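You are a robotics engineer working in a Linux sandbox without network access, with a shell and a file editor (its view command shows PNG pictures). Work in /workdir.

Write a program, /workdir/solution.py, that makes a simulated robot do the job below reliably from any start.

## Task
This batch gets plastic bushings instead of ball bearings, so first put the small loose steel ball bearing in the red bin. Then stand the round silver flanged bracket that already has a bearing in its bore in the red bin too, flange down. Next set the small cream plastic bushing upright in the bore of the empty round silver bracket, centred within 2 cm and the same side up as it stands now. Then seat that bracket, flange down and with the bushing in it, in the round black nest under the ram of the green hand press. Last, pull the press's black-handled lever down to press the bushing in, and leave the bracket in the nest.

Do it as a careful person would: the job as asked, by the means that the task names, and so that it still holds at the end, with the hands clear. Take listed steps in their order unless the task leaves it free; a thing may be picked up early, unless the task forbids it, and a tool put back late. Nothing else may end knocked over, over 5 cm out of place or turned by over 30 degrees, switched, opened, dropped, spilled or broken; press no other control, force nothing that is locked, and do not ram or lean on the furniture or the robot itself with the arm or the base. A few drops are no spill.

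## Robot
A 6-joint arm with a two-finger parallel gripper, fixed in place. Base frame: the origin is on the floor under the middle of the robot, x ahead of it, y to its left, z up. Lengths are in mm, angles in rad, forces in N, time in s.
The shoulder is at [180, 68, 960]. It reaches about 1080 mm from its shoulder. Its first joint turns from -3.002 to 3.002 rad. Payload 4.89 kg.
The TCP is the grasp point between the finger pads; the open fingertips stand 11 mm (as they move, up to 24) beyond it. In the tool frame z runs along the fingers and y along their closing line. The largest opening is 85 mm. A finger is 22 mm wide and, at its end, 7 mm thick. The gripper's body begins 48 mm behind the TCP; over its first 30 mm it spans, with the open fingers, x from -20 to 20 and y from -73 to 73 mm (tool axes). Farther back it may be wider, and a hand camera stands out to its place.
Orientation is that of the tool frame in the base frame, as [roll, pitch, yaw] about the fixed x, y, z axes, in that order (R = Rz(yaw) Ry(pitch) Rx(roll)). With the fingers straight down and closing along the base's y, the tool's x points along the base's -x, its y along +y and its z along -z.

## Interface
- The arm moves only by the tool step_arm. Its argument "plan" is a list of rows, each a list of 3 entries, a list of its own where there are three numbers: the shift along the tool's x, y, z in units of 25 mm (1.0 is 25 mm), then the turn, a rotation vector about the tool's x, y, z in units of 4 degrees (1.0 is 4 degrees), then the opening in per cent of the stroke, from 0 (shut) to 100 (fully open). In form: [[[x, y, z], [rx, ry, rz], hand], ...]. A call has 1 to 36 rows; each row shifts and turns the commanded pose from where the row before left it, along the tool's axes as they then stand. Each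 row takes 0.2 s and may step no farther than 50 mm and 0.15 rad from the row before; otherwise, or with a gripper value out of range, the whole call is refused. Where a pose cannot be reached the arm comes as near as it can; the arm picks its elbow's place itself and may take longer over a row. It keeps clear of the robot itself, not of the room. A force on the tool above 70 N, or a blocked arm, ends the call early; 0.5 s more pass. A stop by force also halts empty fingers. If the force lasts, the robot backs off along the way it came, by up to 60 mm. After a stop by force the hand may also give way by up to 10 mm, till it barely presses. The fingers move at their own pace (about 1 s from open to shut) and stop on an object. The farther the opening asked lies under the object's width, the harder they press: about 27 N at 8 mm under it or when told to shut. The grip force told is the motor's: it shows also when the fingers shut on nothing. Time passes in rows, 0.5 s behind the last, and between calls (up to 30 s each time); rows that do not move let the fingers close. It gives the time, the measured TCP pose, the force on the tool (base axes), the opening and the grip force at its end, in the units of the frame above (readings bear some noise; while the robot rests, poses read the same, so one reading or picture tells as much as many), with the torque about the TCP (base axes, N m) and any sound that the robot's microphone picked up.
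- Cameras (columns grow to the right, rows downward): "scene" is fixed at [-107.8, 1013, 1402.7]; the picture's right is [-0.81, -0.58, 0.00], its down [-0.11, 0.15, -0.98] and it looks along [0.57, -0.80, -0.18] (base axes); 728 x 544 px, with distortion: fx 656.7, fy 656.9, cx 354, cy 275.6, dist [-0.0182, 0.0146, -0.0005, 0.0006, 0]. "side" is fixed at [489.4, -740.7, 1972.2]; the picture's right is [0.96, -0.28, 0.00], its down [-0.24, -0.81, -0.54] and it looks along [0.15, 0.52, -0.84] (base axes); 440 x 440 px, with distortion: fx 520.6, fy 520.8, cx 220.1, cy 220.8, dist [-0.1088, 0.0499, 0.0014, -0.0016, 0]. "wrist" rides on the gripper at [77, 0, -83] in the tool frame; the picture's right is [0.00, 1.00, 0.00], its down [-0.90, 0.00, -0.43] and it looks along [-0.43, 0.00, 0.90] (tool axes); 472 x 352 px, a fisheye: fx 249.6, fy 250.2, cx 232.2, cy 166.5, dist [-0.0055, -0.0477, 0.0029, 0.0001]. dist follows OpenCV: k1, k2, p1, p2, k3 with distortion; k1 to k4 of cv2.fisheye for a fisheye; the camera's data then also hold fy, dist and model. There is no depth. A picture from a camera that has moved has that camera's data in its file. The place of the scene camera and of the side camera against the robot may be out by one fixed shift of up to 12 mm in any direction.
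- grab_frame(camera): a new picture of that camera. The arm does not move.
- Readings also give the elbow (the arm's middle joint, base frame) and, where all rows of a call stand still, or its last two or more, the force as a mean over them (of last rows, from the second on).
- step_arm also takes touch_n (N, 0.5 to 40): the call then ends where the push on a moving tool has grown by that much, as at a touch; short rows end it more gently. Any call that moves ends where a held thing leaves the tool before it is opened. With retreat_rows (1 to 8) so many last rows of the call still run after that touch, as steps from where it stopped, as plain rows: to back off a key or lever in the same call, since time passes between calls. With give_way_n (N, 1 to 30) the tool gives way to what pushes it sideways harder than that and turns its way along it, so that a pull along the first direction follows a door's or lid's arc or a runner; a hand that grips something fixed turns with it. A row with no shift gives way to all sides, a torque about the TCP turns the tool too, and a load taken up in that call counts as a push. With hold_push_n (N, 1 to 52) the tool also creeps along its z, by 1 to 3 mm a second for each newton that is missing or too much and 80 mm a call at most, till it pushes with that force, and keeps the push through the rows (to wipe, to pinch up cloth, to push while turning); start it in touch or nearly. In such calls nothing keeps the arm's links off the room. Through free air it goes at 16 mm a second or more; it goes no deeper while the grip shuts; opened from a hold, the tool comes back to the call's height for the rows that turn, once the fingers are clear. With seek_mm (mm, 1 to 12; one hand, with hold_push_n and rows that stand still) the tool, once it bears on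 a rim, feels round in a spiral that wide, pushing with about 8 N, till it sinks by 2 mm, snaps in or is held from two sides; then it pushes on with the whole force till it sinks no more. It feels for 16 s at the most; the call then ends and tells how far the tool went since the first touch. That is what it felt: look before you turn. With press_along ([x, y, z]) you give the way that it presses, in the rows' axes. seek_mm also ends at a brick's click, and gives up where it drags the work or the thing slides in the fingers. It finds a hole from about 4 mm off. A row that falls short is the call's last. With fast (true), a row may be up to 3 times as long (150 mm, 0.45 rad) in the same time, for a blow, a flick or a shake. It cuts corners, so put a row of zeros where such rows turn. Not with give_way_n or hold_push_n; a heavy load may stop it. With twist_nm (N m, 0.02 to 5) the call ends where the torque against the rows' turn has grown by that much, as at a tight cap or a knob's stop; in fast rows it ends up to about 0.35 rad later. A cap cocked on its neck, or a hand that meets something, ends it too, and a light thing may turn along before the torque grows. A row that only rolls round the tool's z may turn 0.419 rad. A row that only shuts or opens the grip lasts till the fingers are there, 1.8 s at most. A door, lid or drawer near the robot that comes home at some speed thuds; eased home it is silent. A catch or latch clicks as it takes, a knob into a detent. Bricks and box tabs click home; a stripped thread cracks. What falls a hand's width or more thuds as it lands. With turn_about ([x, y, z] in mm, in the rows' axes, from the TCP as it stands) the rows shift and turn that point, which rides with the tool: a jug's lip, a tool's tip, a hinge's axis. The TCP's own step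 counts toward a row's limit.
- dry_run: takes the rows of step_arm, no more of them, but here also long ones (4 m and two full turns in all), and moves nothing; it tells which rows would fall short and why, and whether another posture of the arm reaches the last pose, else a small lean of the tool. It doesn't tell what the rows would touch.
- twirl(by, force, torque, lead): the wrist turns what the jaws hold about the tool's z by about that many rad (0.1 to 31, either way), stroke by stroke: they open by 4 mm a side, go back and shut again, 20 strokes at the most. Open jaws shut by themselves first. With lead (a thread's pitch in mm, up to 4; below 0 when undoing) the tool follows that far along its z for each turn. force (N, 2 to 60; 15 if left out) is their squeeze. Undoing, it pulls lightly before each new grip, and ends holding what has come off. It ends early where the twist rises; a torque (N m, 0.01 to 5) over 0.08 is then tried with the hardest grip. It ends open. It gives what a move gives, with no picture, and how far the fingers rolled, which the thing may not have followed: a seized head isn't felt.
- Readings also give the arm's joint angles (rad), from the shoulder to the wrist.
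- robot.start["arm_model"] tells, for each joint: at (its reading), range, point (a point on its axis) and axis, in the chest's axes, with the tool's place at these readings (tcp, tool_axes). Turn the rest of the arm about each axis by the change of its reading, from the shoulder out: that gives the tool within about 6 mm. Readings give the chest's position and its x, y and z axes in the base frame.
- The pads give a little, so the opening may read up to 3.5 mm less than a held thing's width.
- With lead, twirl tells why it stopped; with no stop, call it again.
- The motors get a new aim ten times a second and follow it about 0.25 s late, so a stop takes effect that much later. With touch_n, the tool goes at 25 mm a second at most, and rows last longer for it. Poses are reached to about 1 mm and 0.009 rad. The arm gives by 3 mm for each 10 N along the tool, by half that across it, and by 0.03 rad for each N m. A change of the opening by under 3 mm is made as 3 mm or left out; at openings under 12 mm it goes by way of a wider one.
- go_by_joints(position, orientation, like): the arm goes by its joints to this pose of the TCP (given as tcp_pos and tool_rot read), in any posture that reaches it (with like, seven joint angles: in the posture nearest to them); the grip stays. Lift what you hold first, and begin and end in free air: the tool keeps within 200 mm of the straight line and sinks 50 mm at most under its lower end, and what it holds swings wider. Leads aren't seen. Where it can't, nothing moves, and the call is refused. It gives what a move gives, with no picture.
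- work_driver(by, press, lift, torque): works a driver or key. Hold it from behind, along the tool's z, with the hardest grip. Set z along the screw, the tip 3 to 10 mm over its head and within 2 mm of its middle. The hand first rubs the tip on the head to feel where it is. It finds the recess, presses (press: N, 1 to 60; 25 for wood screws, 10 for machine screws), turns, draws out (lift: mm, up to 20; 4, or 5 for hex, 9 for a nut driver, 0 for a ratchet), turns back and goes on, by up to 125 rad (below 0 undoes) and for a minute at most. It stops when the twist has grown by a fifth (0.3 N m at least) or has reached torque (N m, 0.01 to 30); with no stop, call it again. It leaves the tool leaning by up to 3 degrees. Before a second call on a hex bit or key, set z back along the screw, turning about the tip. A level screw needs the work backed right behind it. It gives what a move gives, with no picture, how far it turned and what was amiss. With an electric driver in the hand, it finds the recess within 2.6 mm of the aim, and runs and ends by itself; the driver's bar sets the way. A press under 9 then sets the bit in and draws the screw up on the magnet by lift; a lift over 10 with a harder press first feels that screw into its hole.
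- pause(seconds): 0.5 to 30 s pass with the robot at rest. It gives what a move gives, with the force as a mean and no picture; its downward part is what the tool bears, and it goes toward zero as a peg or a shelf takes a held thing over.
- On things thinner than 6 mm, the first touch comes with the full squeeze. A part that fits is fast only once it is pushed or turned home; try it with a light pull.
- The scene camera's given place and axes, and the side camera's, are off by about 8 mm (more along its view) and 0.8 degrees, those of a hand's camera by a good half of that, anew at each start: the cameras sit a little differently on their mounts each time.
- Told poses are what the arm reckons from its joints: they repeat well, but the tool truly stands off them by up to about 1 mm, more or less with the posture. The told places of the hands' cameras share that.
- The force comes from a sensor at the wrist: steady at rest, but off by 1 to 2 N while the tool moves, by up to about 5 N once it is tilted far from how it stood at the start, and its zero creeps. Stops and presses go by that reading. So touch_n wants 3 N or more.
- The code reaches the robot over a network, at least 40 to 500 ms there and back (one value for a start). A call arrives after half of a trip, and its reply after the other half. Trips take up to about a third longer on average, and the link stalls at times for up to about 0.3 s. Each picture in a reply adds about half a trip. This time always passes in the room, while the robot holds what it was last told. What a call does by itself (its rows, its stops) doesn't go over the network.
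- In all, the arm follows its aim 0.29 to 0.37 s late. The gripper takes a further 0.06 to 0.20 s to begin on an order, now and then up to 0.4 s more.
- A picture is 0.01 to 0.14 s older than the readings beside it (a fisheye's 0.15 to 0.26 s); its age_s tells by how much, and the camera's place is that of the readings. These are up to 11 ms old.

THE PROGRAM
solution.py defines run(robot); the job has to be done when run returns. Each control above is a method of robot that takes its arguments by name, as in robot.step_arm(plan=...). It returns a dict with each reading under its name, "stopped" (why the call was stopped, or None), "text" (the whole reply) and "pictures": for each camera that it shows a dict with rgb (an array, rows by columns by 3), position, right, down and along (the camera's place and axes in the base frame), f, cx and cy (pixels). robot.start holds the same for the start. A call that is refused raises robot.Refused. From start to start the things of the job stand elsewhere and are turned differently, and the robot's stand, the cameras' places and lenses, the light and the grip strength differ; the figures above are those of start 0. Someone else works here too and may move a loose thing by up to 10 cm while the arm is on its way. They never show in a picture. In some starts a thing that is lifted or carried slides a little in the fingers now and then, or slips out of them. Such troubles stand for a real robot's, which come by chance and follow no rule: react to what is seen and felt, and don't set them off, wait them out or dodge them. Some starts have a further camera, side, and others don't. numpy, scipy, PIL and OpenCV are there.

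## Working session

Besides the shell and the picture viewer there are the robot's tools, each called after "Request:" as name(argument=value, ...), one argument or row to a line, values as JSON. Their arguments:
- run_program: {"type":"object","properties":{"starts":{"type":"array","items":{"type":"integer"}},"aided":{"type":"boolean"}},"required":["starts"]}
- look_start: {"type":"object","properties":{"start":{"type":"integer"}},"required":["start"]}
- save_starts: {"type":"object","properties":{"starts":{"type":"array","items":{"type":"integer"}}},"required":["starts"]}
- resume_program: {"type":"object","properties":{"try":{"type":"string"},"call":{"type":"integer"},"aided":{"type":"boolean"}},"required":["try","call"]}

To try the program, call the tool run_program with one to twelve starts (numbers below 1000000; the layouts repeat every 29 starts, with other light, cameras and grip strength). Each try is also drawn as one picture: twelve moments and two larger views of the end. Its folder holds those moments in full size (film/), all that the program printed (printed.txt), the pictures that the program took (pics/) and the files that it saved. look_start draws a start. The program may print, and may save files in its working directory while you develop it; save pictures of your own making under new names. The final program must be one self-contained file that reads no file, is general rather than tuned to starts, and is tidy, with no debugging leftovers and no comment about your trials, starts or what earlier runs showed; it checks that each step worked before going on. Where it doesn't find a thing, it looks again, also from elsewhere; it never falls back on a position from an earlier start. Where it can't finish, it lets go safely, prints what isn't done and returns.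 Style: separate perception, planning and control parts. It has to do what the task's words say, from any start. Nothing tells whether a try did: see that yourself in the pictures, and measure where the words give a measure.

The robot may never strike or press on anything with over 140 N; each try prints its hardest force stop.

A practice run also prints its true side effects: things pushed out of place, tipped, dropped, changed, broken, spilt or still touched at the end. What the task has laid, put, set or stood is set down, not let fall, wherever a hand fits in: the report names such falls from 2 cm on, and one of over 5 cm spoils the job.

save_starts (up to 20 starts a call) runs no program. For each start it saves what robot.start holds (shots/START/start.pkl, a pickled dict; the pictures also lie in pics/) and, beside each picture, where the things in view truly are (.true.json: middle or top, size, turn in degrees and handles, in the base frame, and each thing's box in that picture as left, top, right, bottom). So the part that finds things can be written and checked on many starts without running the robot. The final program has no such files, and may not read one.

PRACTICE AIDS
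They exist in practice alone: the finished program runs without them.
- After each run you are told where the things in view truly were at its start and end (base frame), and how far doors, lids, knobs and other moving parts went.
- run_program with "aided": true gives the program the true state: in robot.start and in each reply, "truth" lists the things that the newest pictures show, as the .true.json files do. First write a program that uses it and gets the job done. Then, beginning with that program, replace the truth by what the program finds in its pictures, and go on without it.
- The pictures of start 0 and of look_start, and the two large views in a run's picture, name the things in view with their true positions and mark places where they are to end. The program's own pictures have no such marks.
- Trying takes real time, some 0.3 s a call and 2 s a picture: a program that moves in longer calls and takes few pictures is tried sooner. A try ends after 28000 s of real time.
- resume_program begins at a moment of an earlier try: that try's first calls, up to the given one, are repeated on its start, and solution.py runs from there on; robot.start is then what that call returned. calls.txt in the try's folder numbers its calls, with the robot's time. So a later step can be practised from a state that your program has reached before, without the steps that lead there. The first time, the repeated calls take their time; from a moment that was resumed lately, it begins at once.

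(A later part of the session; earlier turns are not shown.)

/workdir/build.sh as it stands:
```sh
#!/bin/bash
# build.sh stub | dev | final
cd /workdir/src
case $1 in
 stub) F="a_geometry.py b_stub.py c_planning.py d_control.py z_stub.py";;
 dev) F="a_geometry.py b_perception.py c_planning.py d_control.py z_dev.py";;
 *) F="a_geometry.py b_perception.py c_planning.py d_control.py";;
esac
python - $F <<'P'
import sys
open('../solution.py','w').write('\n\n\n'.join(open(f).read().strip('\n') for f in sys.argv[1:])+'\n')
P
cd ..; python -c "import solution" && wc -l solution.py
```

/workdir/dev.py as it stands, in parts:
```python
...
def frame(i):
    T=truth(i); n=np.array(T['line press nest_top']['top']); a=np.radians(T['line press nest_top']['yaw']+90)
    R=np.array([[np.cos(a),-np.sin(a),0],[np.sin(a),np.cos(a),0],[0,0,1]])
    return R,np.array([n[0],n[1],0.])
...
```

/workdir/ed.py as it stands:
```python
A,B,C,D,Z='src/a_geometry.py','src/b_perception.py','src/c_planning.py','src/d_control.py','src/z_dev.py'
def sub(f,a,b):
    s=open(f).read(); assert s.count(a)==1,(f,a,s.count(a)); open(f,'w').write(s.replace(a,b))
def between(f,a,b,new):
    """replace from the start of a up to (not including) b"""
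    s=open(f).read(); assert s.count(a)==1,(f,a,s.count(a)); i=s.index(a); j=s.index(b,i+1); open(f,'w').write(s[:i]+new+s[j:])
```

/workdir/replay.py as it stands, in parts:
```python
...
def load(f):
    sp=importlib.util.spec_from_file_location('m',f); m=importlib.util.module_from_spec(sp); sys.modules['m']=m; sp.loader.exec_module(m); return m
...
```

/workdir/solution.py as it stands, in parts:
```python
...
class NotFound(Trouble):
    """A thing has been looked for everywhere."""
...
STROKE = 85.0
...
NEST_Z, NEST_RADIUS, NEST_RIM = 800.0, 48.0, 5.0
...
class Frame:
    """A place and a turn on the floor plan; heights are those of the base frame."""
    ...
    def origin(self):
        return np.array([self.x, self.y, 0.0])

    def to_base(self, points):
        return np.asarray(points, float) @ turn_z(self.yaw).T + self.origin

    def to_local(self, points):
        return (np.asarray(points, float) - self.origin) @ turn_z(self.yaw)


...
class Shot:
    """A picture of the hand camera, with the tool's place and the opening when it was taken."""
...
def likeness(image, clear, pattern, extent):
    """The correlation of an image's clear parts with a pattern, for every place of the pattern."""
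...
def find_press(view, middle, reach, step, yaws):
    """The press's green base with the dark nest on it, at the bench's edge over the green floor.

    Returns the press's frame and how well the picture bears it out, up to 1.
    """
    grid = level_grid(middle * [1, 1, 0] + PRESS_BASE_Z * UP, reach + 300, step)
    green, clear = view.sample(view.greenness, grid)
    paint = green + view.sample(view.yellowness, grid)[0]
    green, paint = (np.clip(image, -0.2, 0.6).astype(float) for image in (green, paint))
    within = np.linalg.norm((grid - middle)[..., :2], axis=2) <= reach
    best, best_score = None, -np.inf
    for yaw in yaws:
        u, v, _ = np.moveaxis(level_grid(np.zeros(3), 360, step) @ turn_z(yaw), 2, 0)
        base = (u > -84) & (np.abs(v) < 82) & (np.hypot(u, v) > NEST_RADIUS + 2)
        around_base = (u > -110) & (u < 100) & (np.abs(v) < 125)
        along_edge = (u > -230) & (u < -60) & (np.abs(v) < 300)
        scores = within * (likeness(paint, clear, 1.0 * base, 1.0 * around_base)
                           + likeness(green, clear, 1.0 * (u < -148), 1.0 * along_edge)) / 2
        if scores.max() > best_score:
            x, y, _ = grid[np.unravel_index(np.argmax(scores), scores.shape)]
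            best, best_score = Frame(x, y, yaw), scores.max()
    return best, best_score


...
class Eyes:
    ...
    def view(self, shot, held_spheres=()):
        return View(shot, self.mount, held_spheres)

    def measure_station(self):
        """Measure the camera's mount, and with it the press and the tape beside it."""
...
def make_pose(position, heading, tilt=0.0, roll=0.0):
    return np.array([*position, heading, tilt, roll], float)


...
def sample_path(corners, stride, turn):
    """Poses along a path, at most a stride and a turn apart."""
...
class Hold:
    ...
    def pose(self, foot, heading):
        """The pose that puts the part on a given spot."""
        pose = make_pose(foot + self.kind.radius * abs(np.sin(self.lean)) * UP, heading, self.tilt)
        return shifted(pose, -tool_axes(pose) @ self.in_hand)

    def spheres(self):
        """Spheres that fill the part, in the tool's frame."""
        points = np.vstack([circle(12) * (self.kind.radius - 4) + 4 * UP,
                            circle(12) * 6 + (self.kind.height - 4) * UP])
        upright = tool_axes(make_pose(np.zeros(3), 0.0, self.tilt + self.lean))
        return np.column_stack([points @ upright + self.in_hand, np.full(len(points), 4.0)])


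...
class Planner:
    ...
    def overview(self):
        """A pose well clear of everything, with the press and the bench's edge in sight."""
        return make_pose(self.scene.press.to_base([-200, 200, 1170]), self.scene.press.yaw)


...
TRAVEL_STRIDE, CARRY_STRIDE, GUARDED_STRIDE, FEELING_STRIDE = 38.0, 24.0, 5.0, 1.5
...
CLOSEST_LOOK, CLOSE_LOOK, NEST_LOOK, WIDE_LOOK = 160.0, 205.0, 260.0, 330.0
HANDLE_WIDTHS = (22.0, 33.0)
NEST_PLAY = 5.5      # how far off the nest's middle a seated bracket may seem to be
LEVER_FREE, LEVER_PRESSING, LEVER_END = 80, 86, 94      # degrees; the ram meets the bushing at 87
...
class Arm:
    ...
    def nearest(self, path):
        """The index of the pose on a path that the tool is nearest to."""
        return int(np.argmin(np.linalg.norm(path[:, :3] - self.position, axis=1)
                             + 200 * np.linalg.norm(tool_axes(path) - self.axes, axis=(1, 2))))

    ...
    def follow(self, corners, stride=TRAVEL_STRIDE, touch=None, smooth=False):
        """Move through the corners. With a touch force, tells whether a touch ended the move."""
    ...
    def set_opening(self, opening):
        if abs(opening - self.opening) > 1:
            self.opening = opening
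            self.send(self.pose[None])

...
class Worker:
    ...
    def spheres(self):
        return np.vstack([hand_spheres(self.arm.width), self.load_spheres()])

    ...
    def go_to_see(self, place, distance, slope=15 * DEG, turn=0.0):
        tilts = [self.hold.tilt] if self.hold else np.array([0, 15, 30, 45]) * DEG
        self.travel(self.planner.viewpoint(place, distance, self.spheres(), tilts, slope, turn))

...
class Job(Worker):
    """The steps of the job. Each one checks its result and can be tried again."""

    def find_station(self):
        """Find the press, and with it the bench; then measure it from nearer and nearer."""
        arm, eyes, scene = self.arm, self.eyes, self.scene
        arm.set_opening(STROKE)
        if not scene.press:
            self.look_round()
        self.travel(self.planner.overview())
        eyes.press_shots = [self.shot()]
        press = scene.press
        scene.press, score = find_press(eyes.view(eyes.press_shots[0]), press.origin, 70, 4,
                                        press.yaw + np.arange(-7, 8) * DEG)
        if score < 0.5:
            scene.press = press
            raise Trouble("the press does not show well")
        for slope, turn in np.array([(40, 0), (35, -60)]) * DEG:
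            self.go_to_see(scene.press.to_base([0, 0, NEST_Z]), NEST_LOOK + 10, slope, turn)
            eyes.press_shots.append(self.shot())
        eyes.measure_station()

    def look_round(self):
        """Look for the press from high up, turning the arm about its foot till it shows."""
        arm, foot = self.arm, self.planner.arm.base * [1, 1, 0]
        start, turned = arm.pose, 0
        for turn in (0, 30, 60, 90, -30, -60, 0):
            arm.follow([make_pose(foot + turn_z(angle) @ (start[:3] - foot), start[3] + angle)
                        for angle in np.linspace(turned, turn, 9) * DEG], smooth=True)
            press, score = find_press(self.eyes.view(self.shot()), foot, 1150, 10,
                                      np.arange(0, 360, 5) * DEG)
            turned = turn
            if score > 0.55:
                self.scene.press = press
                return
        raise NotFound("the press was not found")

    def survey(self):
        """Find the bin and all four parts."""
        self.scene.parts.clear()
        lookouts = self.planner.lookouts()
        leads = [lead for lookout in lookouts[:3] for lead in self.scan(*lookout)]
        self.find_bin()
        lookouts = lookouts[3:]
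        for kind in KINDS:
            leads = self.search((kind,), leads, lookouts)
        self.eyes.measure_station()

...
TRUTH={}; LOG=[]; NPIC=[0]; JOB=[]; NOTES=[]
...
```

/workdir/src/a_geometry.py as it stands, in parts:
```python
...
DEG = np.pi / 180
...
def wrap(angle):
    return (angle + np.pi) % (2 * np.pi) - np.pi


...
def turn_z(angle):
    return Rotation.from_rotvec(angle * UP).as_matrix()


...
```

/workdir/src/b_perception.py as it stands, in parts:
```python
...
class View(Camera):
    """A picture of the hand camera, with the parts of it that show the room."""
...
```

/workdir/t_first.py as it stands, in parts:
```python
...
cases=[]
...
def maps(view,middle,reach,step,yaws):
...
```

```bash
cd /workdir && sed -n 74,135p src/b_perception.py; echo ......; sed -n 418,611p src/b_perception.py; cat src/z_dev.py
```

```text
        reach = np.linalg.norm((np.dstack([columns, rows]) - self.centre) / self.focal, axis=2)
        self.clear = (reach < 0.93).astype(np.uint8)
        for *centre, radius in [*hand_spheres(shot.opening), *held_spheres]:
            self.blot(self.clear, shot.position + shot.axes @ centre, radius + 1)

    def blot(self, mask, centre, radius):
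        """Take what a sphere covers out of a mask."""
        if (centre - self.position) @ self.axes[2] > radius + 4:
            size = self.focal[0] * radius / np.linalg.norm(centre - self.position)
            pixel = np.round(self.project(centre)).astype(int)
            cv2.circle(mask, tuple(pixel.tolist()), int(size + 1), 0, -1)

    def sample(self, image, points):
        """The image's values at a grid of points, and where the view of them is clear."""
        pixels = self.project(points).astype(np.float32)
        values = cv2.remap(image, pixels, None, cv2.INTER_CUBIC, borderMode=cv2.BORDER_REPLICATE)
        return values, cv2.remap(self.clear, pixels, None, cv2.INTER_NEAREST) > 0

    def edges(self, grid, step):
        """The light on a grid of points, its edges, and where the view of it is clear.

        An edge is a complex number of twice its bearing, near 1 in size if it is over the grain.
        """
        edges, power = 0.0, 0.0
        for image in (self.red, 1.5 * self.greenness, self.light):
            values, clear = self.sample(image, grid)
            slope_y, slope_x = np.gradient(values, step)
            slopes = slope_x + 1j * slope_y
            slopes /= 2.5 * np.median(np.abs(slopes[clear])) + 0.003 if clear.any() else 1.0
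            edges, power = edges + slopes ** 2, power + np.abs(slopes) ** 2
        size = np.sqrt(power) + 1e-6
        return values, clear * edges / (size * (size + 1.7)), clear


def level_grid(middle, half_size, step):
    """Points on a level square; rows run along y and columns along x."""
    steps = np.arange(-int(half_size / step), int(half_size / step) + 1) * step
    return middle + np.dstack([*np.meshgrid(steps, steps), np.zeros((len(steps),) * 2)])


def fit_edges(sights, guess, scatter, reaches):
    """Adjust a model till its edges lie on those in pictures.

    Each sight is an image and a function that gives, for the model's numbers, pixels on its
    edges and pixels a little to the brighter side of them. Returns the numbers and the share of
    the edges that were met.
    """
    numbers = guess
    for reach in reaches:
        found = []
        for image, edges_of in sights:
            pixels, beside = edges_of(numbers)
            normals = unit(beside - pixels)
            steps = np.arange(-reach - 1, reach + 1.01, 0.25)
            lines = (pixels[:, None] + steps[:, None] * normals[:, None]).astype(np.float32)
            profiles = cv2.remap(image, lines, None, cv2.INTER_CUBIC, borderValue=np.nan)
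            rises = np.nan_to_num(profiles[:, 4:] - profiles[:, :-4])
            weights = np.maximum(rises - 0.7 * rises.max(1, keepdims=True), 1e-9)
            offsets = (weights * steps[2:-2]).sum(1) / weights.sum(1)
            strength = np.clip(rises.max(1) / 0.04, 0, 1) * (np.abs(offsets) < reach)
            found.append((edges_of, pixels + offsets[:, None] * normals, normals, strength))

......
    for at in sorted(zip(*np.nonzero(peaks)), key=lambda at: -ranks[at]):
        foot = marks.peak(bracket if plain[at] else scores, at)
        new = Sighting(foot, float(scores[at]), evidence_at(at))
        if all(np.linalg.norm(foot - other.foot) > 0.8 * (other.kind().radius + new.kind().radius)
               for other in found):
            found.append(new)
    return found


@dataclass
class Lie:
    """How a part rests on a level: the middle of its foot, and the way its top points."""
    foot: np.ndarray
    axis: np.ndarray
    level: float
    score: float

    @property
    def lean(self):
        return np.arccos(min(self.axis[2], 1.0))

    @property
    def place(self):
        """The spot on the level under its middle."""
        return np.append((self.foot + 8 * self.axis)[:2], self.level)


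class RestingPoses:
    """The ways in which a part can come to rest, to be compared with pictures."""

    def __init__(self, kind):
        flanged = kind.discs[:2] == BRACKET
        leans = (15, 28, 42, 56, 100, 112, 125, 140, 160) if flanged else (45, 90)
        self.least_score, self.sure_score = (0.56, 0.72) if flanged else (0.68, 0.88)
        turns = [(0, 0), (0, 180)] + [
            (bearing, lean) for lean in leans for bearing in
            np.linspace(0, 360, int(24.5 * np.sin(lean * DEG) ** 0.7), endpoint=False)]
        axes = Rotation.from_euler("ZY", turns, degrees=True).as_matrix()
        rims = np.array([[circle(32) * radius + height * UP for height in ends]
                         for radius, *ends in kind.discs])
        rims = np.einsum("aij,depj->adepi", axes, rims)
        self.axes, self.feet = axes[:, :, 2], -rims[..., 2].min((1, 2, 3))[:, None] * UP
        self.rims = rims + self.feet[:, None, None, None]
        self.step, self.level = max(kind.radius / 24, 0.6), 0.6 * kind.radius
        self.half = int(1.9 * kind.radius / self.step)

    def drawing(self, rims, axis, eye):
        """The patch that a part covers on the level through its middle, and its edges there."""
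        flat = eye + (rims - eye) * (self.level - eye[2]) / (rims[..., 2:] - eye[2])
        pixels = np.round((flat[..., :2] / self.step + self.half) * 16).astype(np.int32)
        facing = int(axis @ (eye - rims[0].mean((0, 1))) > 0)
        faces, edges = np.zeros((2 * self.half + 1,) * 2, np.float32), 0.0
        for ends in pixels[::2 * facing - 1]:
            cv2.fillConvexPoly(faces, cv2.convexHull(ends.reshape(-1, 2)), 1.0, shift=4)
            cv2.fillConvexPoly(faces, cv2.convexHull(ends[facing]), 2.0, shift=4)
        patch, faces = (cv2.GaussianBlur(image, (0, 0), 0.8) for image in (np.sign(faces), faces))
        for image, weight in ((patch, 0.7), (faces, 0.3)):
            slope_y, slope_x = np.gradient(image)
            slopes = slope_x + 1j * slope_y
            size = np.abs(slopes)
            edges += weight * slopes ** 2 / np.maximum(size, size ** 2 / 0.35 + 1e-6)
        girth = self.half * np.pi
        return patch, edges / (np.abs(edges).sum() / girth + 1e-6) ** 0.75 / girth

    def scores(self, view, middle, reach):
        """Places near a given one, and for each pose how well the picture shows it there."""
        def planes(edges):
            return np.dstack([edges.real, edges.imag]).astype(np.float32)

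        grid = level_grid(middle + self.level * UP, reach + self.half * self.step, self.step)
        light, edges, clear = view.edges(grid, self.step)
        pallor = light - 4 * np.maximum(view.sample(view.greenness, grid)[0], -0.1)
        edges, scores = planes(edges), []
        for rims, axis in zip(self.rims, self.axes):
            patch, outline = self.drawing(rims, axis, view.position - middle)
            scores.append(cv2.matchTemplate(edges, planes(outline), cv2.TM_CCORR)
                          + 0.5 * cv2.matchTemplate(pallor, patch, cv2.TM_CCOEFF_NORMED))
        inner = np.s_[self.half:-self.half, self.half:-self.half]
        return grid[inner] - self.level * UP, np.array(scores) * clear[inner]

    def best(self, views, middle, reach, blocks):
        """The pose near a place, and clear of other things, that most looks like all the views."""
        grids, scores = zip(*(self.scores(view, middle, reach) for view in views))
        scores = np.mean(scores, axis=0)
        scores[0] += 0.07      # upright is the likeliest
        scores *= room_around(grids[0] + self.level * UP, blocks) > -1
        pose, *at = np.unravel_index(np.argmax(scores), scores.shape)
        return Lie(grids[0][tuple(at)] + self.feet[pose], self.axes[pose], middle[2], scores.max())


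class Eyes:
    """Keeps the scene up to date from the pictures of the hand camera."""

    LEAD_SCORE = 0.27      # worth a closer look, or enough for a part that is expected there
    SURE_SCORE = 0.40      # enough to name a part that is not expected there

    def __init__(self, scene):
        self.scene, self.mount = scene, np.zeros(6)
        self.open_shots, self.press_shots = [], []
        self.bin_seen_from, self.bin_in_sight = np.inf, False
        self.stray_red = None      # a red patch that the known place of the bin does not explain
        self.false_alarms, self.scores = 0, {}

    def keep(self, shot):
        """Pictures that show the fingers fully open tell how the camera sits."""
        if shot.opening > STROKE - 1.5:
            self.open_shots.append(shot)
        return shot

    def view(self, shot, held_spheres=()):
        return View(shot, self.mount, held_spheres)

    def measure_station(self):
        """Measure the camera's mount, and with it the press and the tape beside it."""
        mount, met = find_mount(self.open_shots)
        if met < 0.5:
            raise Trouble("the fingers do not show well in the hand camera")
        self.mount = mount
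        views = [View(shot, mount) for shot in self.press_shots]
        press, met = measure_press(views, self.scene.press)
        if met < 0.45:
            raise Trouble("the nest does not show well")
        self.scene.press = press
        self.scene.tape = next(filter(None, (find_tape(view, press) for view in views[::-1])), None)

    def watch_bin(self, view):
        """Follow the bin, and take the parts in it along when it has been moved."""
        scene, known = self.scene, self.scene.bin
        outline = BinOutline(view, scene, min(0.1 + 0.15 * self.false_alarms, 0.45))
        doubted, confirmed = self.stray_red is not None, bool(known and outline.confirms(known))
        frame = outline.fit(known if confirmed and not doubted else None)
        self.bin_in_sight = confirmed or bool(frame)
        if not frame:
            if outline.hits is not None and (not known or outline.contradicts(known)):
                self.stray_red = outline.middle
            return
        self.stray_red, self.false_alarms = None, self.false_alarms + (doubted and confirmed)
        distance = np.linalg.norm(view.position - frame.origin - BIN_RIM_Z * UP)
        if confirmed and not doubted and distance > self.bin_seen_from:
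            return
        if known:
            frame.yaw = known.yaw + wrap(2 * (frame.yaw - known.yaw)) / 2
            for kind, foot in scene.parts.items():
                if in_bin(scene, foot):
                    scene.parts[kind] = frame.to_base(known.to_local(foot))
        scene.bin, self.bin_seen_from = frame, distance

    def sightings(self, view, place, reach):
        """The parts in plain sight near a place, whatever they stand on, the surest first."""
        scene, found = self.scene, []
        blocks = obstacles(scene, without=scene.parts)
        for level in np.unique(resting_height(scene, level_grid(place, reach, reach / 8))):
            middle = place * [1, 1, 0] + level * UP
            for sighting in find_parts(view, middle, reach, self.LEAD_SCORE):
                sight = np.linspace(sighting.foot + 5 * UP, view.position, 40)
                if (abs(resting_height(scene, sighting.foot) - level) < 1
                        and over_bench(scene.press, sighting.foot, (4, 20))
                        and room_around(sight, blocks).min() > 0):
                    found.append(sighting)
        return sorted(found, key=lambda sighting: -sighting.score)

    def identify(self, view, place, expected=()):
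        """Note the part that stands in the middle of a close view."""
        parts = self.scene.parts
        for sighting in self.sightings(view, place, 20)[:1]:
            kind = sighting.kind(expected)
            least = self.scores[kind] if kind in parts else self.SURE_SCORE
            if kind in expected or sighting.score > least:
                parts[kind], self.scores[kind] = sighting.foot, sighting.score

    def measure(self, view, kind):
        """The place of a part that should stand about where it was last seen."""
        for sighting in self.sightings(view, self.scene.parts[kind], 12):
            if kind in sighting.evidence:
                return sighting.foot
        raise Trouble(f"the {kind.label} is not where it was")

    def lie(self, views, kind, place, reach):
        """How a part lies near a place, judged square by square from the middle out, or None."""
        scene, poses, best = self.scene, RestingPoses(kind), None
        blocks = obstacles(scene, without=(kind.fallen,))
        squares = level_grid(place * [1, 1, 0], reach, 48).reshape(-1, 3)
        for square in sorted(squares, key=lambda square: np.linalg.norm((square - place)[:2])):
            for level in np.unique(resting_height(scene, level_grid(square, 24, 12))):
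                lie = poses.best(views, square + level * UP, 25, blocks)
                if kind is LOADED and level == BIN_FLOOR_Z:      # it mirrors the red around it
                    lie.score += 0.17
                if (lie.score > (best.score if best else poses.least_score)
                        and resting_height(scene, lie.place) >= level
                        and over_bench(scene.press, lie.place, (4, 20))):
                    best = lie
            if best and best.score > poses.sure_score:
                break
        return best
import pickle, sys
NAMES=dict(zip((*KINDS,FITTED),('ball bearing','loaded bearing bracket','drive coupling','bearing bracket','bearing bracket')))
TRUTH={}; LOG=[]; NPIC=[0]; JOB=[]; NOTES=[]
def say(*a): NOTES.append(' '.join(map(str,(len(LOG),*a))))
def note(r):
    seen=set()
    for t in r.get('truth',[]):
        n=t['name']+('_top' if 'top' in t else '')
        if n in seen or ('moves' in t and 'ball' in n): n+='_2'
        seen.add(n); TRUTH[n]=t
def stack():
    f=sys._getframe(2); out=[]
    while f and f.f_code.co_name!='run':
        if f.f_code.co_name[0]!='<': out.append(f.f_code.co_name)
        f=f.f_back
    return '/'.join(out[::-1])
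class Spy:
    def __init__(s,r): s.r=r; s.start=r.start; s.Refused=r.Refused; note(r.start); pickle.dump(r.start,open('start.pkl','wb'))
    def step_arm(s,**k):
        r=s.r.step_arm(**k); note(r); LOG.append(({**{a:b for a,b in r.items() if a not in('text','pictures')},'where':stack()},len(k['plan']),k.get('touch_n')))
        if r['stopped'] and 'as much as' not in r['stopped']: say('STOP',stack(),r['stopped'][:60],r['tcp_pos'])
        return r
    def grab_frame(s,**k):
        r=s.r.grab_frame(**k); note(r); j=JOB[0]; a=j.arm
        pickle.dump(dict(pic=r['pictures']['wrist'],position=a.position,axes=a.axes,width=a.width,tag=stack(),truth=dict(TRUTH),call=len(LOG),held=j.load_spheres(),used=j.eyes.mount,
             now=[t['name'] for t in r.get('truth',[])]),open('p%02d.pkl'%NPIC[0],'wb')); NPIC[0]+=1
        return r
NAMES.update({k.fallen:v for k,v in NAMES.items()})
def miss(kind,foot):
    t=TRUTH.get(NAMES[kind]); return None if not t else np.round(foot[:2]-t['centre'][:2],1).tolist()+([('TILT',t['tilt'])] if t['tilt']>3 else [])
def hook(cls,name,after):
    f=getattr(cls,name)
    def g(s,*a,**k):
        r=f(s,*a,**k); after(s,r,*a); return r
    g.__code__=g.__code__.replace(co_name='<hook>'); setattr(cls,name,g)
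hook(Worker,'__init__',lambda s,r,*a:JOB.append(s))
hook(Eyes,'sightings',lambda s,r,v,p,reach:say('p%d'%(NPIC[0]-1),'sight',reach,[(x.kind().label[:3],round(x.score,2),miss(x.kind(),x.foot),np.round(list(x.evidence.values()),1).tolist()[-2:] if reach<30 else '') for x in r]))
hook(Worker,'feel_down',lambda s,r,*a:say('touch',s.hold.kind.label,round(r,1)))
hook(Worker,'take',lambda s,r,k,g:say('took',k.label,s.arm.width,'tilt',round(g[4]/DEG)))
def _lie(s,r,views,kind,place,reach):
    t=TRUTH.get(NAMES[kind],{}); say('p%d'%(NPIC[0]-1),'LIE',kind.label,len(views),reach,r and (round(r.lean/DEG),round(float(r.score),2),miss(kind,r.place)),'true',t.get('tilt'),t and s.scene.press.to_local(t['centre']).round(),t and bool(in_bin(s.scene,t['centre'])))
hook(Eyes,'lie',_lie)
hook(Planner,'turning_grasp',lambda s,r,k,l:l.lean>0 and say('TURN',r[1] and (round(r[0][4]/DEG),round(r[1].tilt/DEG),round(r[1].lean/DEG))))
hook(Planner,'nudge',lambda s,r,k:say('NUDGE',k.label,(r[0][:3]+tool_axes(r[0])[:,2]*23.6-s.scene.parts[k]).round(),'tilt',round(r[0][4]/DEG),'shift',r[1].round()))
hook(Worker,'grip',lambda s,r,h:h.kind.upright or say('rim grip',s.arm.width))
def _st(s,r):
    n=TRUTH.get('line press nest_top')
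    say('press',s.scene.press,n and (np.round(s.scene.press.origin[:2]-n['top'][:2],1),round(wrap(s.scene.press.yaw-(n['yaw']+90)*DEG)/DEG,2)),'mount',np.round(s.mount[:3],1),np.round(s.mount[3:]/DEG,2),'tape',s.scene.tape and s.scene.press.to_local(s.scene.tape.origin).round())
hook(Eyes,'measure_station',_st)
hook(Job,'recover',lambda s,r,t,c:say('TROUBLE',t))
hook(Job,'check_handle',lambda s,r:say('handle',s.arm.width,s.arm.reading['ft_force'],TRUTH.get('line press lever',{}).get('now')))
_run=run
def run(robot):
    try: _run(Spy(robot))
    finally: pickle.dump(LOG,open('log.pkl','wb')); open('notes.txt','w').write('\n'.join(NOTES)+'\n')
```

```bash
cd /workdir && ls runs/024_start218 && cat runs/024_start218/notes.txt | head -20 && cat pm.py && python pm.py runs/024_start218 0 1; ls v | tail -3
```

```text
calls.txt
film
film.png
log.pkl
notes.txt
p00.pkl
p01.pkl
pics
printed.txt
solution.py
start.pkl
4 TROUBLE the place is out of reach
4 TROUBLE the place is out of reach
4 TROUBLE the place is out of reach
4 TROUBLE the place is out of reach
4 TROUBLE the place is out of reach
4 TROUBLE the place is out of reach
4 TROUBLE the place is out of reach
4 TROUBLE the place is out of reach
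4 TROUBLE the place is out of reach
4 TROUBLE the place is out of reach
4 TROUBLE the place is out of reach
import sys,pickle,cv2,numpy as np
run=sys.argv[1]; ims=[]
for a in sys.argv[2:]:
    r,k=(a.split(':') if ':' in a else (run,a))
    d=pickle.load(open(f'runs/{r}/p%02d.pkl'%int(k),'rb')); im=cv2.resize(d['pic']['rgb'],(472,352))[:,:,::-1].copy()
    cv2.putText(im,a+' '+d['tag'][-45:],(3,14),0,0.45,(0,255,255),1); ims.append(im)
while len(ims)%3: ims.append(ims[0]*0)
cv2.imwrite('v/a.png',np.vstack([np.hstack(ims[i:i+3]) for i in range(0,len(ims),3)]))
m_scene.png
m_side.png
m_wrist.pngTraceback (most recent call last):
  File "/workdir/pm.py", line 5, in <module>
    d=pickle.load(open(f'runs/{r}/p%02d.pkl'%int(k),'rb')); im=cv2.resize(d['pic']['rgb'],(472,352))[:,:,::-1].copy()
                  ~~~~^^^^^^^^^^^^^^^^^^^^^^^^^^^^^^^^^^^
FileNotFoundError: [Errno 2] No such file or directory: 'runs/runs/024_start218/p00.pkl'
```

```bash
cd /workdir && python pm.py 024_start218 0 1 && ls runs/024_start218/pics && cat dev.py
```

```text
000_scene.json
000_scene.png
000_side.json
000_side.png
000_wrist.json
000_wrist.png
003_wrist.json
003_wrist.png
007_wrist.json
007_wrist.png
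import pickle, json, glob, numpy as np, cv2
def load(i): return pickle.load(open(f'shots/{i}/start.pkl','rb'))
def truth(i):
    T={}
    for f in glob.glob(f'shots/{i}/pics/*.true.json'):
        for t in json.load(open(f))['things']:
            T[t['name']+('_top' if 'top' in t else '')]=t
    return T
def frame(i):
    T=truth(i); n=np.array(T['line press nest_top']['top']); a=np.radians(T['line press nest_top']['yaw']+90)
    R=np.array([[np.cos(a),-np.sin(a),0],[np.sin(a),np.cos(a),0],[0,0,1]])
    return R,np.array([n[0],n[1],0.])
def K(p): return np.array([[p['f'],0,p['cx']],[0,p['fy'],p['cy']],[0,0,1.]])
def Rc(p): return np.array([p['right'],p['down'],p['along']])
def proj(p,P):
    P=np.atleast_2d(np.asarray(P,float)); c=(P-np.array(p['position']))@Rc(p).T
    if p['model']=='fisheye':
        r=np.hypot(c[:,0],c[:,1]); th=np.arctan2(r,c[:,2]); k=p['dist']
        d=th*(1+k[0]*th**2+k[1]*th**4+k[2]*th**6+k[3]*th**8)/np.maximum(r,1e-9)
        return np.c_[p['cx']+p['f']*d*c[:,0],p['cy']+p['fy']*d*c[:,1]]
    return cv2.projectPoints(c,np.zeros(3),np.zeros(3),K(p),np.array(p['dist'],float))[0][:,0]
def ray(p,uv):
    uv=np.array(uv,float).reshape(-1,1,2)
    if p['model']=='fisheye': n=cv2.fisheye.undistortPoints(uv,K(p),np.array(p['dist'],float))[:,0]
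    else: n=cv2.undistortPoints(uv,K(p),np.array(p['dist'],float))[:,0]
    d=np.c_[n,np.ones(len(n))]@Rc(p); return d/np.linalg.norm(d,axis=1,keepdims=True)
def inroom(i,p):
    R,o=frame(i); q=dict(p); q['position']=R.T@(np.array(p['position'])-o)
    for k in('right','down','along'): q[k]=R.T@np.array(p[k])
    return q
def tri(obs):
    A=np.zeros((3,3));b=np.zeros(3)
    for p,uv in obs:
        d=ray(p,uv)[0]; M=np.eye(3)-np.outer(d,d); A+=M; b+=M@p['position']
    X=np.linalg.solve(A,b); return X.round(0),[np.round(proj(p,X)[0]-uv,1).tolist() for p,uv in obs]
def pk(run,n):
    r=pickle.load(open(f'runs/{run}/{n}.pkl','rb')); return list(r['pictures'].values())[0]
def grid(ims,cols,out,s=1):
    ims=[cv2.resize(np.ascontiguousarray(i[:,:,::-1]),None,fx=s,fy=s,interpolation=cv2.INTER_CUBIC) for i in ims]
    while len(ims)%cols: ims.append(np.zeros_like(ims[0]))
    cv2.imwrite(out,np.vstack([np.hstack(ims[k:k+cols]) for k in range(0,len(ims),cols)]))
def planeview(p,o,ex,ey,xr,yr,s,step=20,img=None):
    xs=np.arange(xr[0],xr[1],1/s); ys=np.arange(yr[0],yr[1],1/s)
    X,Y=np.meshgrid(xs,ys); P=np.array(o,float)+X.reshape(-1,1)*np.array(ex)+Y.reshape(-1,1)*np.array(ey)
    uv=proj(p,P).astype(np.float32).reshape(*X.shape,2)
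    im=cv2.remap(p['rgb'] if img is None else img,uv[...,0],uv[...,1],cv2.INTER_CUBIC)
    if step:
        for x in range(-2000,2000,step):
            if xr[0]<=x<xr[1]:
                c=int((x-xr[0])*s); im[::4,c]=(255,255,0); cv2.putText(im,str(x),(c+1,10),0,0.35,(255,0,0),1)
            if yr[0]<=x<yr[1]:
                c=int((x-yr[0])*s); im[c,::4]=(255,255,0); cv2.putText(im,str(x),(0,c-1),0,0.35,(255,0,0),1)
    return im
from scipy.spatial.transform import Rotation as Rot
def corr(p,x):
    q=dict(p); R=Rc(p); q['position']=np.array(p['position'])+R.T@x[:3]
    R2=Rot.from_rotvec(np.radians(x[3:6])).as_matrix().T@R
    q['right'],q['down'],q['along']=R2; return q
def intool(run,n):
    r=pickle.load(open(f'runs/{run}/{n}.pkl','rb')); p=r['pictures']['wrist']; t,R,w=r['pose']; q=dict(p)
    q['position']=R.T@(np.array(p['position'])-t)
    for k in('right','down','along'): q[k]=R.T@np.array(p[k])
    return q
def cv(i,k): return inroom(i,corr(pk(f'007_start{i}','c%02d'%k),np.load(f'cal_{i}.npy')))
def gam(im,g=.7): return (255*(im/255.)**g).astype(np.uint8)
```

View /workdir/v/a.png

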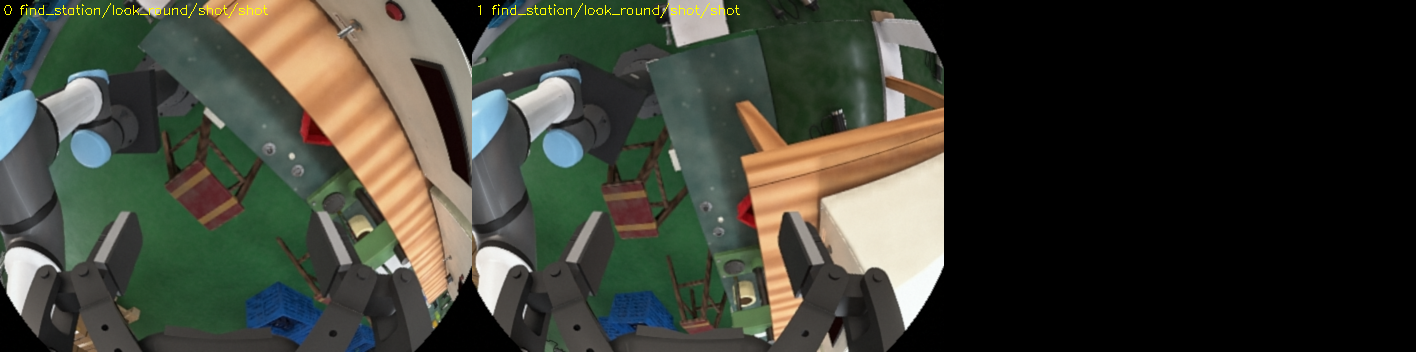

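```bash
cd /workdir && cat > t_first2.py <<'E'
from t_first import *
foot=np.array([60.,0,0]); yaws=np.arange(0,360,5)*DEG
F={'mean':lambda a,b:(a+b)/2,'geo':lambda a,b:np.sqrt(np.maximum(a,0)*np.maximum(b,0)),'w2':lambda a,b:(2*a+b)/3,'min':np.minimum,'geo2':lambda a,b:np.cbrt(np.maximum(a,0)**2*np.maximum(b,0))}
out=[]
for name,lay,shot,T in cases[int(sys.argv[1])::2]:
    g,m=maps(View(shot,np.zeros(6)),foot,1150,10,yaws); off=(g-foot)[...,:2]
    d=np.linalg.norm((g-T.origin)[...,:2],axis=2); near=(d<90)[None]&(np.abs(wrap(yaws-T.yaw))<16*DEG)[:,None,None]
    ok=(np.einsum('ijk,ak->aij',off,np.c_[np.cos(yaws),np.sin(yaws)])>250)&(np.linalg.norm(off,axis=2)<=1150)
    r={}
    for n,f in F.items():
        s=f(m[:,0],m[:,1]); k=np.unravel_index((s*near).argmax(),s.shape); j=np.unravel_index((s*~near*ok).argmax(),s.shape)
        r[n]=(s[k],s[j],d[k[1:]],wrap(yaws[k[0]]-T.yaw)/DEG,d[j[1:]],wrap(yaws[j[0]]-T.yaw)/DEG)
    out.append((name,lay,r,(T.origin-foot)@turn_z(T.yaw)))
pickle.dump(out,open(f'v/first{sys.argv[1]}.pkl','wb'))
E
time (OMP_NUM_THREADS=1 python t_first2.py 0 & OMP_NUM_THREADS=1 python t_first2.py 1; wait)
python - <<'E'
import pickle,numpy as np
o=pickle.load(open('v/first0.pkl','rb'))+pickle.load(open('v/first1.pkl','rb'))
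print(len(o)); print('depth of press from foot',np.round(np.percentile([x[3][0] for x in o],[0,10,50,90,100])))
for n in o[0][2]:
    a=np.array([x[2][n] for x in o]); print(n,'true',np.percentile(a[:,0],[0,2,5,10,25,50]).round(2),'false',np.percentile(a[:,1],[50,90,95,98,100]).round(2),'margin',np.sort(a[:,0]-a[:,1])[:6].round(2),'off',np.percentile(a[:,2],[50,95,100]).round(),np.percentile(abs(a[:,3]),[50,95,100]).round())
for x in sorted(o,key=lambda x:x[2]['geo'][0])[:16]: print(x[0],x[1],np.round(x[2]['geo'],2),np.round(x[2]['w2'],2))
E
```

```text
129
depth of press from foot [332. 680. 680. 730. 730.]
mean true [0.54 0.64 0.68 0.73 0.75 0.79] false [0.58 0.62 0.64 0.65 0.67] margin [0.01 0.03 0.05 0.06 0.07 0.07] off [14. 32. 72.] [ 0.  0. 10.]
geo true [0.51 0.63 0.68 0.72 0.74 0.79] false [0.54 0.59 0.61 0.64 0.65] margin [0.   0.03 0.07 0.09 0.1  0.1 ] off [14. 32. 72.] [ 0.  0. 10.]
w2 true [0.48 0.6  0.65 0.69 0.72 0.76] false [0.53 0.57 0.58 0.6  0.62] margin [-0.    0.04  0.08  0.08  0.1   0.11] off [14. 31. 72.] [ 0.  0. 10.]
min true [0.47 0.52 0.58 0.62 0.68 0.72] false [0.47 0.53 0.55 0.58 0.6 ] margin [0.02 0.03 0.04 0.04 0.08 0.09] off [14. 31. 52.] [0. 5. 5.]
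geo2 true [0.48 0.58 0.64 0.68 0.72 0.76] false [0.51 0.56 0.58 0.59 0.62] margin [-0.    0.03  0.07  0.1   0.1   0.11] off [14. 32. 52.] [ 0.  5. 10.]
024_218:1 15 [  0.51   0.51  72.44   0.   472.91   0.  ] [4.8000e-01 4.9000e-01 7.2440e+01 0.0000e+00 1.0168e+03 0.0000e+00]
024_218:0 15 [  0.54   0.51  52.61  -5.    34.18 -20.  ] [  0.55   0.51  42.05  -5.    34.18 -20.  ]
023_160:0 15 [  0.61   0.52  23.41 -10.    12.17 -20.  ] [  0.59   0.51  23.41 -10.    12.17 -20.  ]
s5 5 [ 6.4000e-01  4.9000e-01  2.2360e+01  0.0000e+00  7.6844e+02 -4.5000e+01] [6.1000e-01 4.8000e-01 2.2360e+01 0.0000e+00 7.8032e+02 0.0000e+00]
013_5:0 5 [ 6.4000e-01  4.9000e-01  2.2360e+01  0.0000e+00  7.6844e+02 -4.5000e+01] [6.1000e-01 4.8000e-01 2.2360e+01 0.0000e+00 7.8032e+02 0.0000e+00]
023_156:0 11 [  0.66   0.55  30.     5.   139.28   0.  ] [  0.66   0.55  20.     5.   497.69  10.  ]
s18 18 [  0.68   0.56  30.     5.   126.49   0.  ] [  0.68   0.53  20.     5.   126.49   0.  ]
s30 1 [  0.68   0.52  14.14   0.   272.03  20.  ] [  0.65   0.51  14.14   0.   272.03  20.  ]
012_18:0 18 [  0.68   0.55  30.     5.   126.49   0.  ] [  0.68   0.53  20.     5.   126.49   0.  ]
015_114:0 27 [6.80000e-01 5.40000e-01 2.00000e+01 0.00000e+00 1.41693e+03 9.00000e+01] [6.50000e-01 5.10000e-01 2.00000e+01 0.00000e+00 1.41693e+03 9.00000e+01]
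015_117:0 1 [  0.69   0.58  36.06   0.   332.87  40.  ] [  0.66   0.55  36.06   0.   332.87  40.  ]
s33 4 [7.00000e-01 5.20000e-01 2.23600e+01 0.00000e+00 1.37615e+03 8.50000e+01] [6.7000e-01 5.2000e-01 2.2360e+01 0.0000e+00 7.6158e+02 5.0000e+00]
s11 11 [7.20000e-01 5.20000e-01 2.00000e+01 0.00000e+00 1.40769e+03 8.50000e+01] [6.80000e-01 4.90000e-01 2.00000e+01 0.00000e+00 1.40769e+03 8.50000e+01]
013_15:0 15 [  0.72   0.65  23.41   0.   239.27   0.  ] [  0.7    0.62  12.17   0.   239.27   0.  ]
s15 15 [  0.72   0.62  23.41   0.   239.27   0.  ] [  0.7    0.59  12.17   0.   247.2   -5.  ]
024_214:0 11 [  0.72   0.51  22.36   0.   352.28  20.  ] [  0.69   0.51  22.36   0.   352.28  20.  ]
real	4m25.142s
user	8m7.970s
sys	0m17.584s
```

```bash
cd /workdir && cp -r src src_bak6 && python - <<'E'
from ed import *
sub(B,'''        scores = within * (likeness(paint, clear, 1.0 * base, 1.0 * around_base)
                           + likeness(green, clear, 1.0 * (u < -148), 1.0 * along_edge)) / 2
''','''        scores = (2 * likeness(paint, clear, 1.0 * base, 1.0 * around_base)
                  + likeness(green, clear, 1.0 * (u < -148), 1.0 * along_edge)) / 3
        scores *= within & (grid @ turn_z(yaw)[:, 0] > 200)      # the robot is before the bench
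''')
between(D,'    def find_station(self):','    def survey(self):','''    def find_station(self):
        """Find the press, and with it the bench; then measure it from nearer and nearer."""
        eyes, scene = self.eyes, self.scene
        self.arm.set_opening(STROKE)
        if not scene.press:
            self.find_bench()
        del eyes.press_shots[1:]
        for slope, turn in np.array([(40, 0), (35, -60)]) * DEG:
            self.go_to_see(scene.press.to_base([0, 0, NEST_Z]), NEST_LOOK + 10, slope, turn)
            eyes.press_shots.append(self.shot())
        eyes.measure_station()

    def find_bench(self):
        """Check guesses at the press from before the bench, till one of them proves right."""
        arm, eyes, scene = self.arm, self.eyes, self.scene
        for guess in self.press_guesses():
            scene.press, way = guess, [arm.pose]
            with suppress(OutOfReach, Blocked):
                way = self.planner.way(arm.pose, self.planner.overview(), self.spheres())
                arm.follow(way)
                eyes.press_shots = [self.shot()]
                scene.press, score = find_press(eyes.view(eyes.press_shots[0]), guess.origin, 110,
                                                4, guess.yaw + np.arange(-14, 15) * DEG)
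                if score > PRESS_LIKELY:
                    return
            scene.press, way = None, sample_path(way, TRAVEL_STRIDE, 0.12)
            arm.follow(way[arm.nearest(way)::-1], smooth=True)
        raise NotFound("the press was not found")

    def press_guesses(self):
        """Look round from high up, turning the arm about its foot; doubtful guesses come last."""
        arm, foot = self.arm, self.planner.arm.base * [1, 1, 0]
        start, side, doubtful = arm.pose, 1, []
        for turn in np.array([0, 30, 60, 90, -30, -60, 0]) * DEG:
            arm.follow([make_pose(foot + turn_z(angle) @ (start[:3] - foot), start[3] + angle)
                        for angle in np.linspace(arm.pose[3] - start[3], side * turn, 9)],
                       smooth=True)
            press, score = find_press(self.eyes.view(self.shot()), foot, 1150, 10,
                                      np.arange(0, 360, 5) * DEG)
            if not turn:
                side = np.copysign(1, np.cross(start[:3] - foot, press.origin - foot)[2])
            if score > PRESS_SURE:
                yield press
            elif score > PRESS_LIKELY:
                doubtful.append((score, press))
        yield from (press for _, press in sorted(doubtful, key=lambda guess: -guess[0]))

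''')
sub(D,'HANDLE_WIDTHS = (22.0, 33.0)\n','PRESS_LIKELY, PRESS_SURE = 0.5, 0.65      # how well a picture has to bear out the press\nHANDLE_WIDTHS = (22.0, 33.0)\n')
E
./build.sh dev && cat > t_ov2.py <<'E'
import pickle,glob,sys,dev,time,numpy as np
from solution import *
rng=np.random.default_rng(int(sys.argv[1])); out=[]
for run in sorted(glob.glob('runs/0[12]*_start*'))[int(sys.argv[1])::2]:
    n=int(run.split('start')[1]); R,o=dev.frame(n%29); T=Frame(o[0],o[1],np.arctan2(R[1,0],R[0,0]))
    for f in sorted(glob.glob(run+'/p0[1-3].pkl')):
        d=pickle.load(open(f,'rb'))
        if str(d['tag']).startswith('find_station/shot') :
            v=View(Shot(d['pic'],d['position'],d['axes'],d['width']),np.zeros(6))
            g=T.origin+np.append(rng.uniform(-50,50,2),0); y=T.yaw+rng.uniform(-10,10)*DEG; t=time.time()
            p,s=find_press(v,g,110,4,y+np.arange(-14,15)*DEG); t=time.time()-t
            # wrong guesses along the edge
            w=[find_press(v,T.to_base([0,k,0]),110,4,T.yaw+np.arange(-14,15,4)*DEG)[1] for k in (190,330)]
            out.append((n,s,*T.to_local(p.origin)[:2],wrap(p.yaw-T.yaw)/DEG,t,*w)); break
a=np.array(out); print(len(a)); print(np.percentile(a[:,1:],[0,5,50,95,100],axis=0).round(2))
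E
time (OMP_NUM_THREADS=1 python t_ov2.py 0 & OMP_NUM_THREADS=1 python t_ov2.py 1; wait)
python - <<'E'
import dev,numpy as np
for i in range(29):
    R,o=dev.frame(i); st=dev.load(i); print(i,(o@R)[:2].round(),np.round(st['tcp_pos']),round(st['tool_rot'][2],2),end=' | ')
E
```

```text
2097 solution.py
37
[[  0.69 -13.65  -8.6   -1.6    1.1    0.32   0.24]
 [  0.71  -7.8   -3.47  -1.36   1.21   0.4    0.34]
 [  0.76   1.13   2.55   0.1    1.51   0.44   0.44]
 [  0.81   9.06   8.02   1.63   1.83   0.49   0.51]
 [  0.83  14.17  11.86   3.42   1.89   0.51   0.52]]
38
[[  0.66  -8.39 -15.11  -1.99   1.07   0.3    0.23]
 [  0.7   -6.09  -9.23  -1.52   1.18   0.38   0.24]
 [  0.77  -0.94   1.69   0.21   1.53   0.44   0.42]
 [  0.81   5.31  11.69   1.54   1.83   0.5    0.49]
 [  0.82   9.43  13.65   2.26   2.07   0.51   0.51]]
0 [ 740. -380.] [ 330. -205. 1480.] 3.14 | 1 [ 790. -380.] [ 284. -264. 1480.] 3.14 | 2 [ 740. -380.] [ 332. -201. 1480.] -3.14 | 3 [ 740. -380.] [ 378.  -87. 1480.] -3.14 | 4 [ 790. -380.] [ 368.  123. 1480.] -3.14 | 5 [ 790. -380.] [ 383.  -60. 1480.] 3.14 | 6 [ 790. -430.] [ 381.   76. 1480.] 3.14 | 7 [ 740. -380.] [ 386.   40. 1480.] 3.14 | 8 [ 740. -380.] [ 282. -267. 1480.] 3.14 | 9 [ 740. -380.] [ 286. -263. 1480.] -3.14 | 10 [ 740. -380.] [ 377.  -94. 1480.] 3.14 | 11 [ 790. -430.] [ 380.   78. 1480.] 3.14 | 12 [ 740. -380.] [ 3.88e+02 -1.00e+00  1.48e+03] -3.14 | 13 [ 740. -380.] [ 386.  -40. 1480.] -3.14 | 14 [ 740. -380.] [ 332. -200. 1480.] 3.13 | 15 [ 290. -830.] [ 273.  276. 1480.] 3.14 | 16 [ 790. -430.] [ 385.   50. 1480.] -3.14 | 17 [ 740. -380.] [ 378.   86. 1480.] -3.14 | 18 [ 790. -380.] [ 206. -328. 1480.] 3.14 | 19 [ 790. -380.] [ 374. -102. 1480.] 3.14 | 20 [ 740. -380.] [ 243. -303. 1480.] 3.14 | 21 [ 740. -380.] [ 376.   96. 1480.]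 -3.14 | 22 [ 740. -380.] [ 297. -251. 1479.] 3.14 | 23 [ 740. -380.] [ 182.  343. 1480.] 3.14 | 24 [ 740. -380.] [ 387.   21. 1480.] -3.14 | 25 [ 740. -380.] [ 387.   25. 1480.] -3.14 | 26 [ 740. -380.] [ 364.  135. 1480.] -3.14 | 27 [ 790. -380.] [ 384.   57. 1480.] 3.14 | 28 [ 790. -380.] [ 366. -128. 1481.] 3.14 | 
real	1m31.630s
user	2m55.142s
sys	0m0.530s
```

```bash
cd /workdir && python - <<'E'
from ed import *
sub(D,'PRESS_LIKELY, PRESS_SURE = 0.5, 0.65      # how well a picture has to bear out the press\n','PRESS_POSSIBLE, PRESS_LIKELY, PRESS_PROVEN = 0.45, 0.65, 0.58      # from afar, afar and near\n')
sub(D,'if score > PRESS_LIKELY:\n                    return','if score > PRESS_PROVEN:\n                    return')
sub(D,'if score > PRESS_SURE:','if score > PRESS_LIKELY:')
sub(D,'elif score > PRESS_LIKELY:','elif score > PRESS_POSSIBLE:')
E
./build.sh dev && cat >> solution.py <<'E'
_fp=find_press
def find_press(v,m,reach,step,yaws):
    p,s=_fp(v,m,reach,step,yaws); n=TRUTH.get('line press nest_top')
    print('press',reach,round(s,2),np.round(p.origin[:2]-n['top'][:2]),round(wrap(p.yaw-(n['yaw']+90)*DEG)/DEG))
    return p,s
PRESS_LIKELY=2
_pg=Job.press_guesses
def pg(s):
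    for k,g in enumerate(_pg(s)):
        if not k: yield Frame(*g.to_base([0,250,0])[:2],g.yaw)
        yield g
Job.press_guesses=pg
def stop(s): print('station',s.scene.press); raise KeyboardInterrupt
Job.survey=stop
_run2=run
def run(robot):
    try: _run2(robot)
    except KeyboardInterrupt: pass
E
```

```text
2097 solution.py
```

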